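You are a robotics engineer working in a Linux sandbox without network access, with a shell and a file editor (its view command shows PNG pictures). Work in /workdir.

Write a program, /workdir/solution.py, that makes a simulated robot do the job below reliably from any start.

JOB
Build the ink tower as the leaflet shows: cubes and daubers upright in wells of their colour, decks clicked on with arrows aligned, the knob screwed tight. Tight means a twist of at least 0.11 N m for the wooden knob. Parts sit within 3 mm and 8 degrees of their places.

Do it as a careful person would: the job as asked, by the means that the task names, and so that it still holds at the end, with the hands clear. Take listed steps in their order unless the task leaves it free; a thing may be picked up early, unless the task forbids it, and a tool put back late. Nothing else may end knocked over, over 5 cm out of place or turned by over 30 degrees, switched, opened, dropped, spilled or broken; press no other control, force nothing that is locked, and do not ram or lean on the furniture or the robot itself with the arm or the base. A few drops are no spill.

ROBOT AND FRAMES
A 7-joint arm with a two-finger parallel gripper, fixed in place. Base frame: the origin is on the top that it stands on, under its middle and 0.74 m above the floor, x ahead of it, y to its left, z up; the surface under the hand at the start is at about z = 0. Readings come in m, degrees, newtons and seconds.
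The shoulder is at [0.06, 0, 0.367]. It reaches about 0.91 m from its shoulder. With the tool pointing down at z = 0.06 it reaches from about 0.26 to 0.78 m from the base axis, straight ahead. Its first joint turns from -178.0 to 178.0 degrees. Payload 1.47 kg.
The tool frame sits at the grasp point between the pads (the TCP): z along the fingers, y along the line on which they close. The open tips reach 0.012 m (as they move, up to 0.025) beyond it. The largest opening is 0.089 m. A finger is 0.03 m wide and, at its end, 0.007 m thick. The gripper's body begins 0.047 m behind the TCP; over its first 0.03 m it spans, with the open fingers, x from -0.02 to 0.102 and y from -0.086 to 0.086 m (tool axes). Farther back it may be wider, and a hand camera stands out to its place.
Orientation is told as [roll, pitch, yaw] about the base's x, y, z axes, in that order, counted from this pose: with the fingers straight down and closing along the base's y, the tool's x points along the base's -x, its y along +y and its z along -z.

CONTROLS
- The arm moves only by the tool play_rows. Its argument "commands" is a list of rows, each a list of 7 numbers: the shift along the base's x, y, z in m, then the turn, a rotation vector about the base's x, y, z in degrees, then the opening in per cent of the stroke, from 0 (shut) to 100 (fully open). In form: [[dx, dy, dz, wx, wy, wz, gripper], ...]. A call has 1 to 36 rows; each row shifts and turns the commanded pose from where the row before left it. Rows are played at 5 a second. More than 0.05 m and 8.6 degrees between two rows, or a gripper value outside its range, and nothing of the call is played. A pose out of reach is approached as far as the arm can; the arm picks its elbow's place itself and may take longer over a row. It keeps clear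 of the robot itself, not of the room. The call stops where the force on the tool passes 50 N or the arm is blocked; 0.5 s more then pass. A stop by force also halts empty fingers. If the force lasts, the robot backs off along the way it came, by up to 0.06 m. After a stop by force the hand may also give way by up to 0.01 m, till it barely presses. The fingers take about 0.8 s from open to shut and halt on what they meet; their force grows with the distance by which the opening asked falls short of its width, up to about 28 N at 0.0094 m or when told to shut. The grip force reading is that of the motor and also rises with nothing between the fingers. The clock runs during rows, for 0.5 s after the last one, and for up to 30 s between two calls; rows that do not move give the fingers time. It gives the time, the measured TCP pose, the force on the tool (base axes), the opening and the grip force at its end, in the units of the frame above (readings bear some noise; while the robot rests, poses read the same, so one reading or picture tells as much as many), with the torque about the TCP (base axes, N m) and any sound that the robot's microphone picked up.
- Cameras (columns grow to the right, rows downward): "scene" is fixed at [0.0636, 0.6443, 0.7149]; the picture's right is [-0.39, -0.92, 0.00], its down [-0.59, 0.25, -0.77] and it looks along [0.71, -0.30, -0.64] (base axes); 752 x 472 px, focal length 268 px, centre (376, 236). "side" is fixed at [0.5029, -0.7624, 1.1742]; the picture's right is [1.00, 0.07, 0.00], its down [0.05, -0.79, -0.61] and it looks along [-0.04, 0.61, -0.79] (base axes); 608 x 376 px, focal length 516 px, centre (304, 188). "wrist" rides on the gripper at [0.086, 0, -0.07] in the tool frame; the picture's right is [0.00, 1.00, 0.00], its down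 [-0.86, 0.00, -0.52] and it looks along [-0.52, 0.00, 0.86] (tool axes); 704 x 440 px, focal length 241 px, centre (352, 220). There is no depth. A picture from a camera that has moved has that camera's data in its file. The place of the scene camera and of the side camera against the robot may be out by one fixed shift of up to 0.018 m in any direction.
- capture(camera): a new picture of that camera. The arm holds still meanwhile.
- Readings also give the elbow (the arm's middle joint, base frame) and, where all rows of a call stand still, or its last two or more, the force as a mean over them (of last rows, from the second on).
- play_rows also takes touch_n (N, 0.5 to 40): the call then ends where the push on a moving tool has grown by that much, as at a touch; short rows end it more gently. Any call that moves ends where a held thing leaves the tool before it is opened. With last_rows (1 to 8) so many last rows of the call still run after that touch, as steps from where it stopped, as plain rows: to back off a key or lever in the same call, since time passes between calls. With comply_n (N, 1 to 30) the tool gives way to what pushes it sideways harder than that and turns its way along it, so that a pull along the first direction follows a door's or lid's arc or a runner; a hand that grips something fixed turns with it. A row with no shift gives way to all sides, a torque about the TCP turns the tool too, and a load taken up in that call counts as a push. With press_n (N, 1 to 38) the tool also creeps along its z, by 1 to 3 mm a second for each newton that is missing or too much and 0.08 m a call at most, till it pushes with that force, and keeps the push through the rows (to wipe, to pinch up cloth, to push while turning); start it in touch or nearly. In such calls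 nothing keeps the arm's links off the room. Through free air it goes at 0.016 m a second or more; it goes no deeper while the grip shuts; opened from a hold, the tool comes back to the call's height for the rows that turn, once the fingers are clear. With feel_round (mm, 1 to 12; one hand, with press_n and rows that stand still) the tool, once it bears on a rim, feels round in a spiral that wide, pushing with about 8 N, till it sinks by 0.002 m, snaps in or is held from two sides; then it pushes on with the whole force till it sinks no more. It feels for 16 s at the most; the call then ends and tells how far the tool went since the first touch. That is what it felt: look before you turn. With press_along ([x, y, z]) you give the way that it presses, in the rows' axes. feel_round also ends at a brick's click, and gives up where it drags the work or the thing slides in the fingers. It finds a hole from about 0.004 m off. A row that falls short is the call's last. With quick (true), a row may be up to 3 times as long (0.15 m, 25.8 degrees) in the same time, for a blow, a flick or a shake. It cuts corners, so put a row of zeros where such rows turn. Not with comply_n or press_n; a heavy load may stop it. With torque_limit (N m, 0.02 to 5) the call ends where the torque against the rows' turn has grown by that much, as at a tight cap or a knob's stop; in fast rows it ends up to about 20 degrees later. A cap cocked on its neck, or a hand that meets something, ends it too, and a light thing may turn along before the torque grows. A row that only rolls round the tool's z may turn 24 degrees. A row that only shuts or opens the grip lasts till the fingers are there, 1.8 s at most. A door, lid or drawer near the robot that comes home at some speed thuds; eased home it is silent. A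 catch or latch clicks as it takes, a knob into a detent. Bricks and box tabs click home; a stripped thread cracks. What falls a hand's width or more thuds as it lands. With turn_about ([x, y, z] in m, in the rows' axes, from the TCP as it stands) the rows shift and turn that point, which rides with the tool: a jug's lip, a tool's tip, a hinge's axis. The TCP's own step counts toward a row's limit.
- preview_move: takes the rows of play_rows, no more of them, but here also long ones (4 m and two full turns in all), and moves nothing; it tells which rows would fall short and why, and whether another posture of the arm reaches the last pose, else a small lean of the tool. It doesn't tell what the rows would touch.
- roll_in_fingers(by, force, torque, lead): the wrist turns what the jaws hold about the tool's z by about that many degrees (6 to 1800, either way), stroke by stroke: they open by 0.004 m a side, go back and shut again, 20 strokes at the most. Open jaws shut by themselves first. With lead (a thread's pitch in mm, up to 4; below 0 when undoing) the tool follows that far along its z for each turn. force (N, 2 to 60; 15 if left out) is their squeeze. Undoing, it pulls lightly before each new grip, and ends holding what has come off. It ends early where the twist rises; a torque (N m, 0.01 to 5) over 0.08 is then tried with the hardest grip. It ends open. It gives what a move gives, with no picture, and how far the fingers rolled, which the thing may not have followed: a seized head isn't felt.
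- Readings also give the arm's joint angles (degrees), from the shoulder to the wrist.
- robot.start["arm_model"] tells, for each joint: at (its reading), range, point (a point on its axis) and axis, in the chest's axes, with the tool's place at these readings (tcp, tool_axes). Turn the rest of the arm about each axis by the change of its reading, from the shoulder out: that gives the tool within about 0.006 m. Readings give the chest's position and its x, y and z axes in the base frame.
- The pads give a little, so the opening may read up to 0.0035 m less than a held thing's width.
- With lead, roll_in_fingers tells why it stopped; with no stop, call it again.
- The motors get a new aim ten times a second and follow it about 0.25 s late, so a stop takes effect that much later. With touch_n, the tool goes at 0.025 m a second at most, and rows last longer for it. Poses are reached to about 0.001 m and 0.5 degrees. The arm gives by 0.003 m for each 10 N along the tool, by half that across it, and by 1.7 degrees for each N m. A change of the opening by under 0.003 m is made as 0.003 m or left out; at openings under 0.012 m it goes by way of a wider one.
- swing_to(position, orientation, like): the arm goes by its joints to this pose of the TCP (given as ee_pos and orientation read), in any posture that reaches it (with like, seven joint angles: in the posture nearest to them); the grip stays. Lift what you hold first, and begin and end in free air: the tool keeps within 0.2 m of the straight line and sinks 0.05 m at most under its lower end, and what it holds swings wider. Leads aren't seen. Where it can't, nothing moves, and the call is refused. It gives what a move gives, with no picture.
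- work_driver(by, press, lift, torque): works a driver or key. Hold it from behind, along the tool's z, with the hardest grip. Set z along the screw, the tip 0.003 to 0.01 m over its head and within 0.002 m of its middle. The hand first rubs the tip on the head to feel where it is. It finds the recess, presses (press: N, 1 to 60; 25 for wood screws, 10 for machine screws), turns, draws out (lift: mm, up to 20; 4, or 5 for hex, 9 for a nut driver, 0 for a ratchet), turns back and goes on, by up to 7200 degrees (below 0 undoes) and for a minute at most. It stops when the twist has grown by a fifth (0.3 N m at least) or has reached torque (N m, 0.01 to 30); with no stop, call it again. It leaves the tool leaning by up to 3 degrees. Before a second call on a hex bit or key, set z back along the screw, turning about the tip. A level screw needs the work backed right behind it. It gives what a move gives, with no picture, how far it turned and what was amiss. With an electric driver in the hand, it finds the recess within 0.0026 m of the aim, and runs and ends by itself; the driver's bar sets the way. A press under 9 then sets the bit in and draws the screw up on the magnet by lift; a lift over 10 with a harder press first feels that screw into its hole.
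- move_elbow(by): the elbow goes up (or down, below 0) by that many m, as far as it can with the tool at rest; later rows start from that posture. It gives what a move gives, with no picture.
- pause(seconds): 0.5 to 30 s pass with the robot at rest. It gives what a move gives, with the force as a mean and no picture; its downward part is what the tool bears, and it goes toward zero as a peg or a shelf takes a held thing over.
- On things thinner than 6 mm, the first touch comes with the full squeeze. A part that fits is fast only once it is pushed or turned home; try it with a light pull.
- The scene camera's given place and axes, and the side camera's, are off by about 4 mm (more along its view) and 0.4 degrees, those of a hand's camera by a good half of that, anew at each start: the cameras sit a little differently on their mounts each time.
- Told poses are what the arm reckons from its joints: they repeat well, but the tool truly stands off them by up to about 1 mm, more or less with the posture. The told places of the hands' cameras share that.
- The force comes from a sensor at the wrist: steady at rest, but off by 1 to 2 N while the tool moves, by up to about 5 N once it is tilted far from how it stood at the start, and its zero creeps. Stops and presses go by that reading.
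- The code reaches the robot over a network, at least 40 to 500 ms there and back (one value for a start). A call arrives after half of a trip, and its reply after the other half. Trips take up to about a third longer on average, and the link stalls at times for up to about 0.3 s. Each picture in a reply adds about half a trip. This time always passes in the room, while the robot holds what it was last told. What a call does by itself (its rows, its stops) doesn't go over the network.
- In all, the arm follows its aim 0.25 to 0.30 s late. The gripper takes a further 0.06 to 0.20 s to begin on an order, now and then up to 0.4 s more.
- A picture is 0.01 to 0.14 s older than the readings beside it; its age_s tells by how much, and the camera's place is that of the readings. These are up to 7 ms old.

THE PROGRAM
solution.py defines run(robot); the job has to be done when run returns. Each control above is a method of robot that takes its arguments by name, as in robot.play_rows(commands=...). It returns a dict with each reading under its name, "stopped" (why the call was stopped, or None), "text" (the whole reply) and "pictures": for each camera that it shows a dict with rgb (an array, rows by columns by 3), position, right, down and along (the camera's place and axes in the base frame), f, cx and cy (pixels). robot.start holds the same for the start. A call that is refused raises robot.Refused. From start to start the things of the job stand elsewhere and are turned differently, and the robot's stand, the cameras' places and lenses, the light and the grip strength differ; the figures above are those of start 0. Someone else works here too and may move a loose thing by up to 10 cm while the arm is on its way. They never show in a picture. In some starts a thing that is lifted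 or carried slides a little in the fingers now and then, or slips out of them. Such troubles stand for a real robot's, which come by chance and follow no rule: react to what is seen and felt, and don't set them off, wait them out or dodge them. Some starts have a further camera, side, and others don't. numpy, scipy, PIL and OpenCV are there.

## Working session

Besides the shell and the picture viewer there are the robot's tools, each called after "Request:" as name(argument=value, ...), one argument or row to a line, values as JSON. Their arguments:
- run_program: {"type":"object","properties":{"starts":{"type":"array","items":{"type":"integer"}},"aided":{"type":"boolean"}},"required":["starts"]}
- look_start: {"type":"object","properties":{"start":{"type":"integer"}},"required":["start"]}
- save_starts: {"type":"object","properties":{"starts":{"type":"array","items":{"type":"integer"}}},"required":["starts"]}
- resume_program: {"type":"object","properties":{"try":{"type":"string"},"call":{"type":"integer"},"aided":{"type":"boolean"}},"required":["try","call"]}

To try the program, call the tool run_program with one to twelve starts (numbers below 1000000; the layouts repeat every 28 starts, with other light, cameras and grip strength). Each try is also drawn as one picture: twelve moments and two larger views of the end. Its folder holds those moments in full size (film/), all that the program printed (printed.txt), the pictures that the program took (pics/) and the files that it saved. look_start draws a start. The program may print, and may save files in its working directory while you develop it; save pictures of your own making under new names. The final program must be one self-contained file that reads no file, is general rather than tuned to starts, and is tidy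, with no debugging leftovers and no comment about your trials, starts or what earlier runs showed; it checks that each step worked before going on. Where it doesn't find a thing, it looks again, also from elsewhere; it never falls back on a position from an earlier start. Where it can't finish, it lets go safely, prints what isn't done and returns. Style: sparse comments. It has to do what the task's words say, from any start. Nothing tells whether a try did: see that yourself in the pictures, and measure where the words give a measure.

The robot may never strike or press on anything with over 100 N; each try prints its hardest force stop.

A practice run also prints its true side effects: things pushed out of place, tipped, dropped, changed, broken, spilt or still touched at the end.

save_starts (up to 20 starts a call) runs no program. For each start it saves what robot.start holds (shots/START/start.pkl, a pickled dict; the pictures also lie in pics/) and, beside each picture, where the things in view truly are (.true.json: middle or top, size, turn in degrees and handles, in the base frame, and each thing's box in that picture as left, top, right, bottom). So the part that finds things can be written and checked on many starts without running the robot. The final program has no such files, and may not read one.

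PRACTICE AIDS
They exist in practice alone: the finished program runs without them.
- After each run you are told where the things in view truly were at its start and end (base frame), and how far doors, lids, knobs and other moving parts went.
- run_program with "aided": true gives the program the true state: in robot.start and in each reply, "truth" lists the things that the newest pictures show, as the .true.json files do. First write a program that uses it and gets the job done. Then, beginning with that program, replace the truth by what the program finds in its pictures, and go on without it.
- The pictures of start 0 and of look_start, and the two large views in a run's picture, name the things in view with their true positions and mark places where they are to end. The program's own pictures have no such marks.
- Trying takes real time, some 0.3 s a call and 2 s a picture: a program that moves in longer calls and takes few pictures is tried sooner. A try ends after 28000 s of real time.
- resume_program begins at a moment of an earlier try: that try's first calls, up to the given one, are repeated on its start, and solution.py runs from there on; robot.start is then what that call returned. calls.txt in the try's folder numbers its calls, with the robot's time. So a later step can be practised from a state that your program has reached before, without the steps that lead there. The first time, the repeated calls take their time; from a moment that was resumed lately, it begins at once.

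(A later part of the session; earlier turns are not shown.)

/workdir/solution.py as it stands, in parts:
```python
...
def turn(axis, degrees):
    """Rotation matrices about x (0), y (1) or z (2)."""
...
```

```bash
cd /workdir; cmp solution.py runs/044_start427/solution.py && echo same; python3 - <<'E'
import numpy as np, glob, cv2
D={412:"337 94 -128|332 135 142 297 88 52 342 53 -128 378 99 -38 332 135 142 297 88 -128 342 53 -128 378 99 52|332 134 297 88 343 53 378 99|337 94 -128 337 94 -127|337 94",
413:"144 -298 -90|115 -269 91 115 -327 91 173 -326 0 173 -269 -89 115 -270 -90 115 -328 91 173 -327 1 173 -269 -89|115 -270 116 -328 173 -327 172 -269|144 -298 -89 144 -298 -89|144 -298",
414:"385 122 -57|345 131 -57 377 82 123 425 114 -147 394 163 -57 345 131 33 377 82 -147 426 114 -57 394 163 -57|346 131 377 82 424 114 394 162|385 122 -57 385 122 -57|385 122",
415:"285 -340 0|256 -369 -180 315 -370 -90 314 -311 90 256 -312 -180 256 -370 -90 314 -369 -180 nan nan nan 256 -312 -179|257 -370 315 -369 314 -312 256 -312|285 -340 0 285 -340 0|285 -340",
416:"320 -272 -71|283 -254 109 302 -309 19 356 -290 19 338 -234 -160 282 -254 110 302 -309 -161 356 -289 110 337 -235 -70|283 -254 302 -309 356 -290 337 -235|320 -272 -71 320 -272 -70|320 -272",
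417:"444 -62 -61|405 -51 119 432 -101 119 483 -74 29 456 -23 -151 405 -51 -61 433 -101 29 484 -73 29 456 -23 -151|405 -51 433 -101 484 -73 456 -22|444 -62 -61 444 -62 -61|444 -62",
418:"30 -328 75|50 -363 164 65 -308 -105 10 -293 -15 -5 -349 75 50 -364 164 66 -309 -16 10 -293 74 -6 -349 164|51 -364 66 -309 10 -292 -6 -348|30 -328 74 30 -328 74|30 -328",
419:"114 -305 28|102 -343 -62 153 -317 -62 127 -266 -62 75 -293 118 102 -344 118 153 -317 -62 127 -266 -152 75 -293 28|103 -344 154 -317 126 -265 75 -292|114 -305 28 114 -305 28|114 -305",
420:"360 -48 -72|323 -29 18 342 -84 -72 396 -67 108 378 -11 18 324 -30 -72 342 -85 108 397 -67 108 379 -12 18|324 -30 342 -85 397 -67 379 -12|360 -48 -72 360 -48 -72|360 -48",
421:"207 -361 -113|191 -323 -112 169 -377 -22 222 -398 -112 244 -345 68 191 -323 158 169 -376 68 223 -399 -112 245 -345 -22|191 -324 168 -377 222 -398 244 -346|207 -361 -112 207 -361 -112|207 -361",
422:"206 -300 -94|179 -268 -4 175 -327 -94 233 -331 -4 237 -273 176 180 -268 86 175 -326 -94 233 -331 -94 238 -273 -94|180 -269 175 -327 233 -330 237 -273|206 -300 -94 206 -300 -94|206 -300",
423:"326 -81 -98|301 -48 -98 294 -106 82 352 -114 -98 359 -56 -98 302 -49 -8 294 -106 -98 352 -114 82 359 -56 172|302 -49 294 -106 351 -114 359 -57|326 -81 -98 326 -81 -98|326 -81",
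424:"150 -270 137|192 -269 -44 149 -229 136 109 -271 136 151 -310 -43 191 -269 136 149 -229 136 109 -271 136 152 -311 136|192 -269 150 -229 110 -270 152 -311|150 -270 136 150 -270 136|150 -270",
425:"151 -301 -87|121 -274 -177 124 -331 3 181 -329 -87 179 -271 -87 121 -274 -177 124 -332 3 181 -329 -177 178 -271 3|121 -274 123 -332 182 -329 179 -271|151 -301 -87 151 -301 -87|151 -301",
426:"228 -293 -58|188 -284 32 219 -333 -148 268 -303 32 237 -254 122 188 -284 32 218 -334 -148 268 -303 122 237 -254 -148|187 -284 219 -333 268 -303 237 -254|228 -293 -58 228 -293 -58|228 -293",
427:"314 -208 102|349 -230 12 337 -174 102 280 -186 -78 293 -243 -168 349 -230 102 337 -173 -78 279 -186 -78 292 -242 -168|348 -230 336 -174 280 -187 293 -243|314 -208 102 314 -208 102|314 -208"}
import importlib.util
s=importlib.util.spec_from_file_location('s','solution.py'); m=importlib.util.module_from_spec(s); s.loader.exec_module(m)
out=[]
for k,v in D.items():
    b,c,d,e,kn=[np.array(p.split(),float) for p in v.split('|')]
    R=m.turn(2,b[2])[:2,:2]; W=b[:2]+(np.array(m.CORNERS)*m.WELL_PITCH*1000)@R.T
    c=c.reshape(8,3); d=d.reshape(4,2); e=e.reshape(2,3)
    off=np.r_[np.hypot(*(c[:,:2]-np.vstack([W,W])).T),np.hypot(*(d-W).T),np.hypot(*(e[:,:2]-b[:2]).T),np.hypot(*(kn-b[:2]))]
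    ang=np.r_[(c[:,2]-b[2]+45)%90-45,(e[:,2]-b[2]+180)%360-180]
    out.append('%d %.1fmm %.0fdeg'%(k,np.nanmax(off),np.nanmax(abs(ang))))
print(', '.join(out))
P=sorted(p for p in glob.glob('runs/043_start415/pics/*wrist*') if not p.endswith('json')); print(len(P),P[0],P[-1])
n=len(P); sel=[P[i] for i in np.linspace(int(n*.58),int(n*.74),9).astype(int)]; print([p.split('/')[-1] for p in sel])
im=[cv2.resize(cv2.imread(p),(528,330)) for p in sel]
cv2.imwrite('/tmp/c415.png',np.vstack([np.hstack(im[i:i+3]) for i in (0,3,6)]))
E
cat runs/04[234]_start4*/printed.txt | sed -E 's/the [a-z]+ (cube|dauber|deck)|the knob/X/' | sort | uniq -c; grep -l slipped runs/04[234]_start4*/printed.txt | wc -l
```

```text
same
412 1.2mm 1deg, 413 1.4mm 1deg, 414 1.2mm 0deg, 415 1.4mm 1deg, 416 1.3mm 1deg, 417 0.9mm 0deg, 418 1.6mm 1deg, 419 1.2mm 0deg, 420 0.8mm 0deg, 421 1.2mm 1deg, 422 1.4mm 0deg, 423 1.3mm 0deg, 424 1.7mm 1deg, 425 0.8mm 0deg, 426 1.3mm 0deg, 427 1.5mm 0deg
88 runs/043_start415/pics/000_wrist.png runs/043_start415/pics/473_wrist.png
['234_wrist.png', '240_wrist.png', '247_wrist.png', '255_wrist.png', '265_wrist.png', '268_wrist.png', '282_wrist.png', '292_wrist.png', '304_wrist.png']
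     28 The tower is built and its knob is tight.
      2 Trouble: X is not where it was seen
     13 Trouble: X slipped out of the fingers
      5 Trouble: the fingers did not get a proper hold of X
      1 Trouble: there is no clear way
7
```

View /tmp/c415.png

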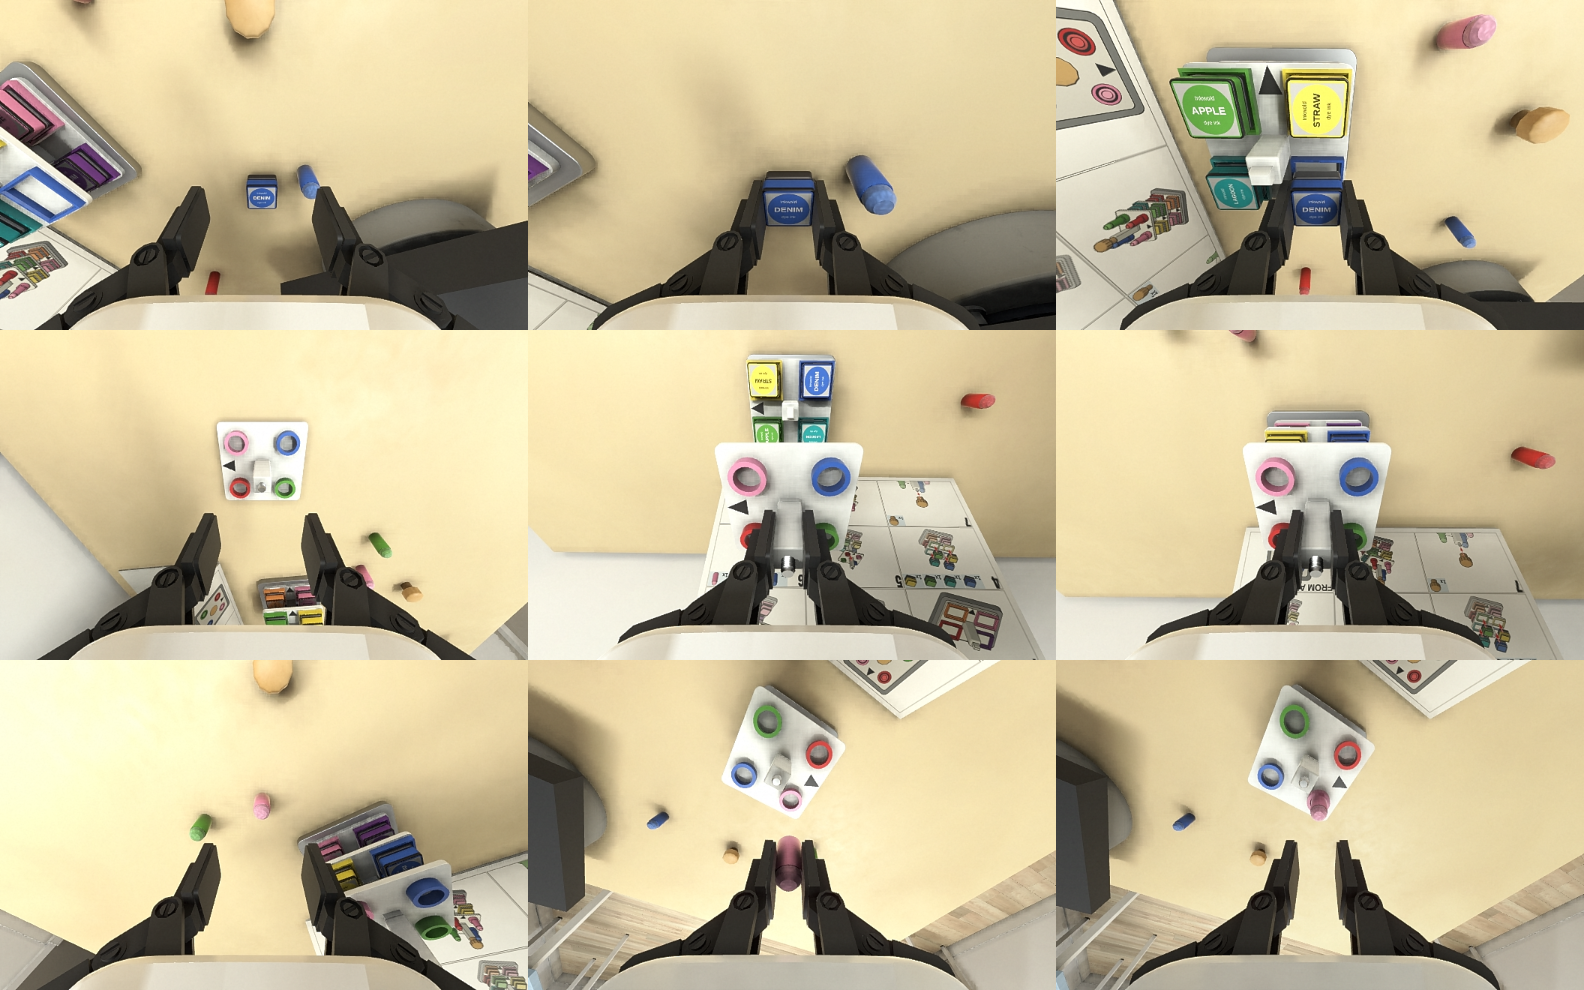

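View /workdir/runs/044_start426/film.png

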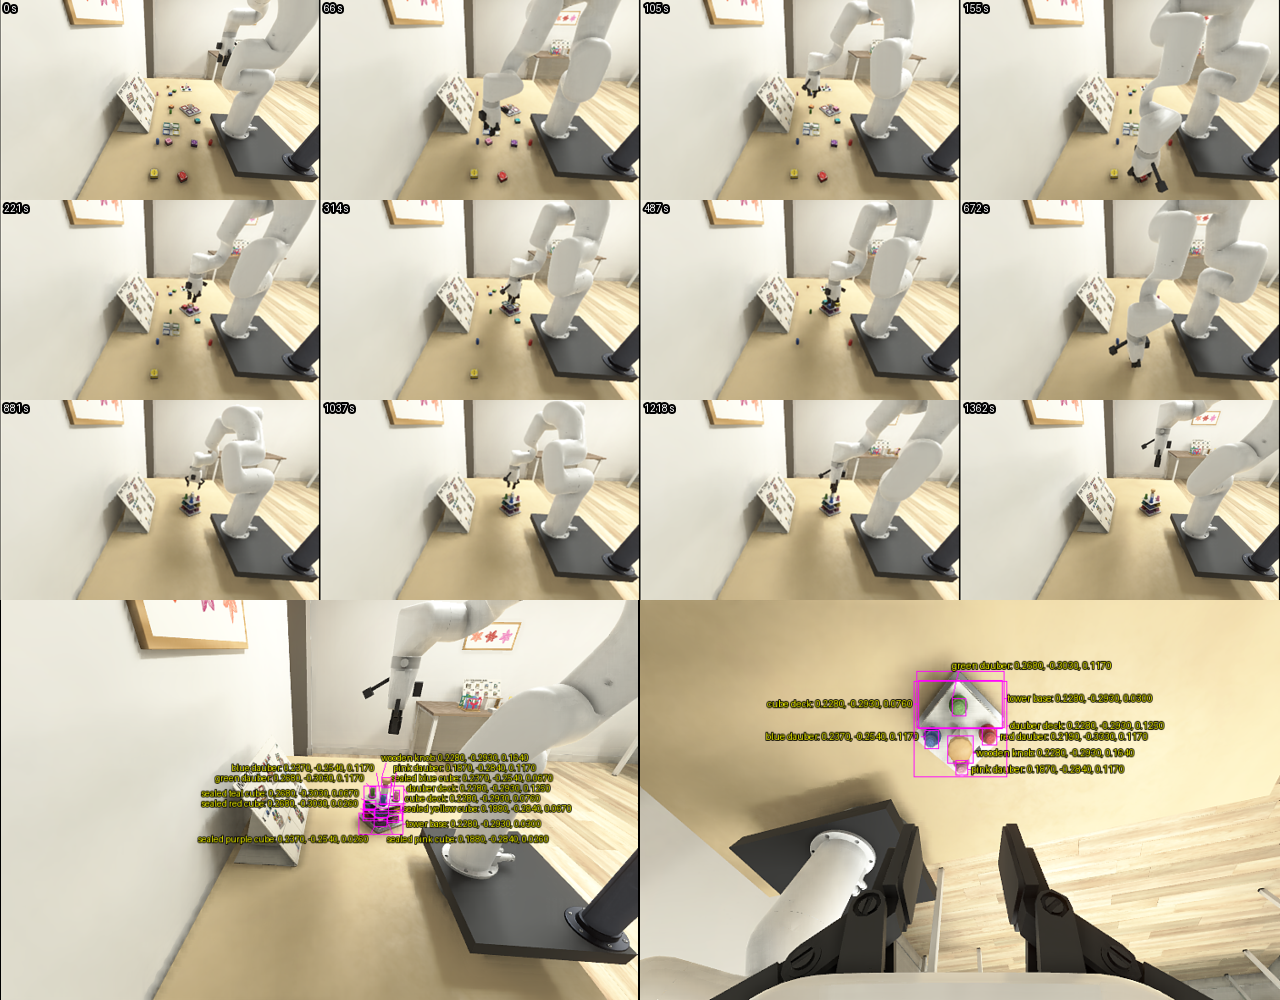

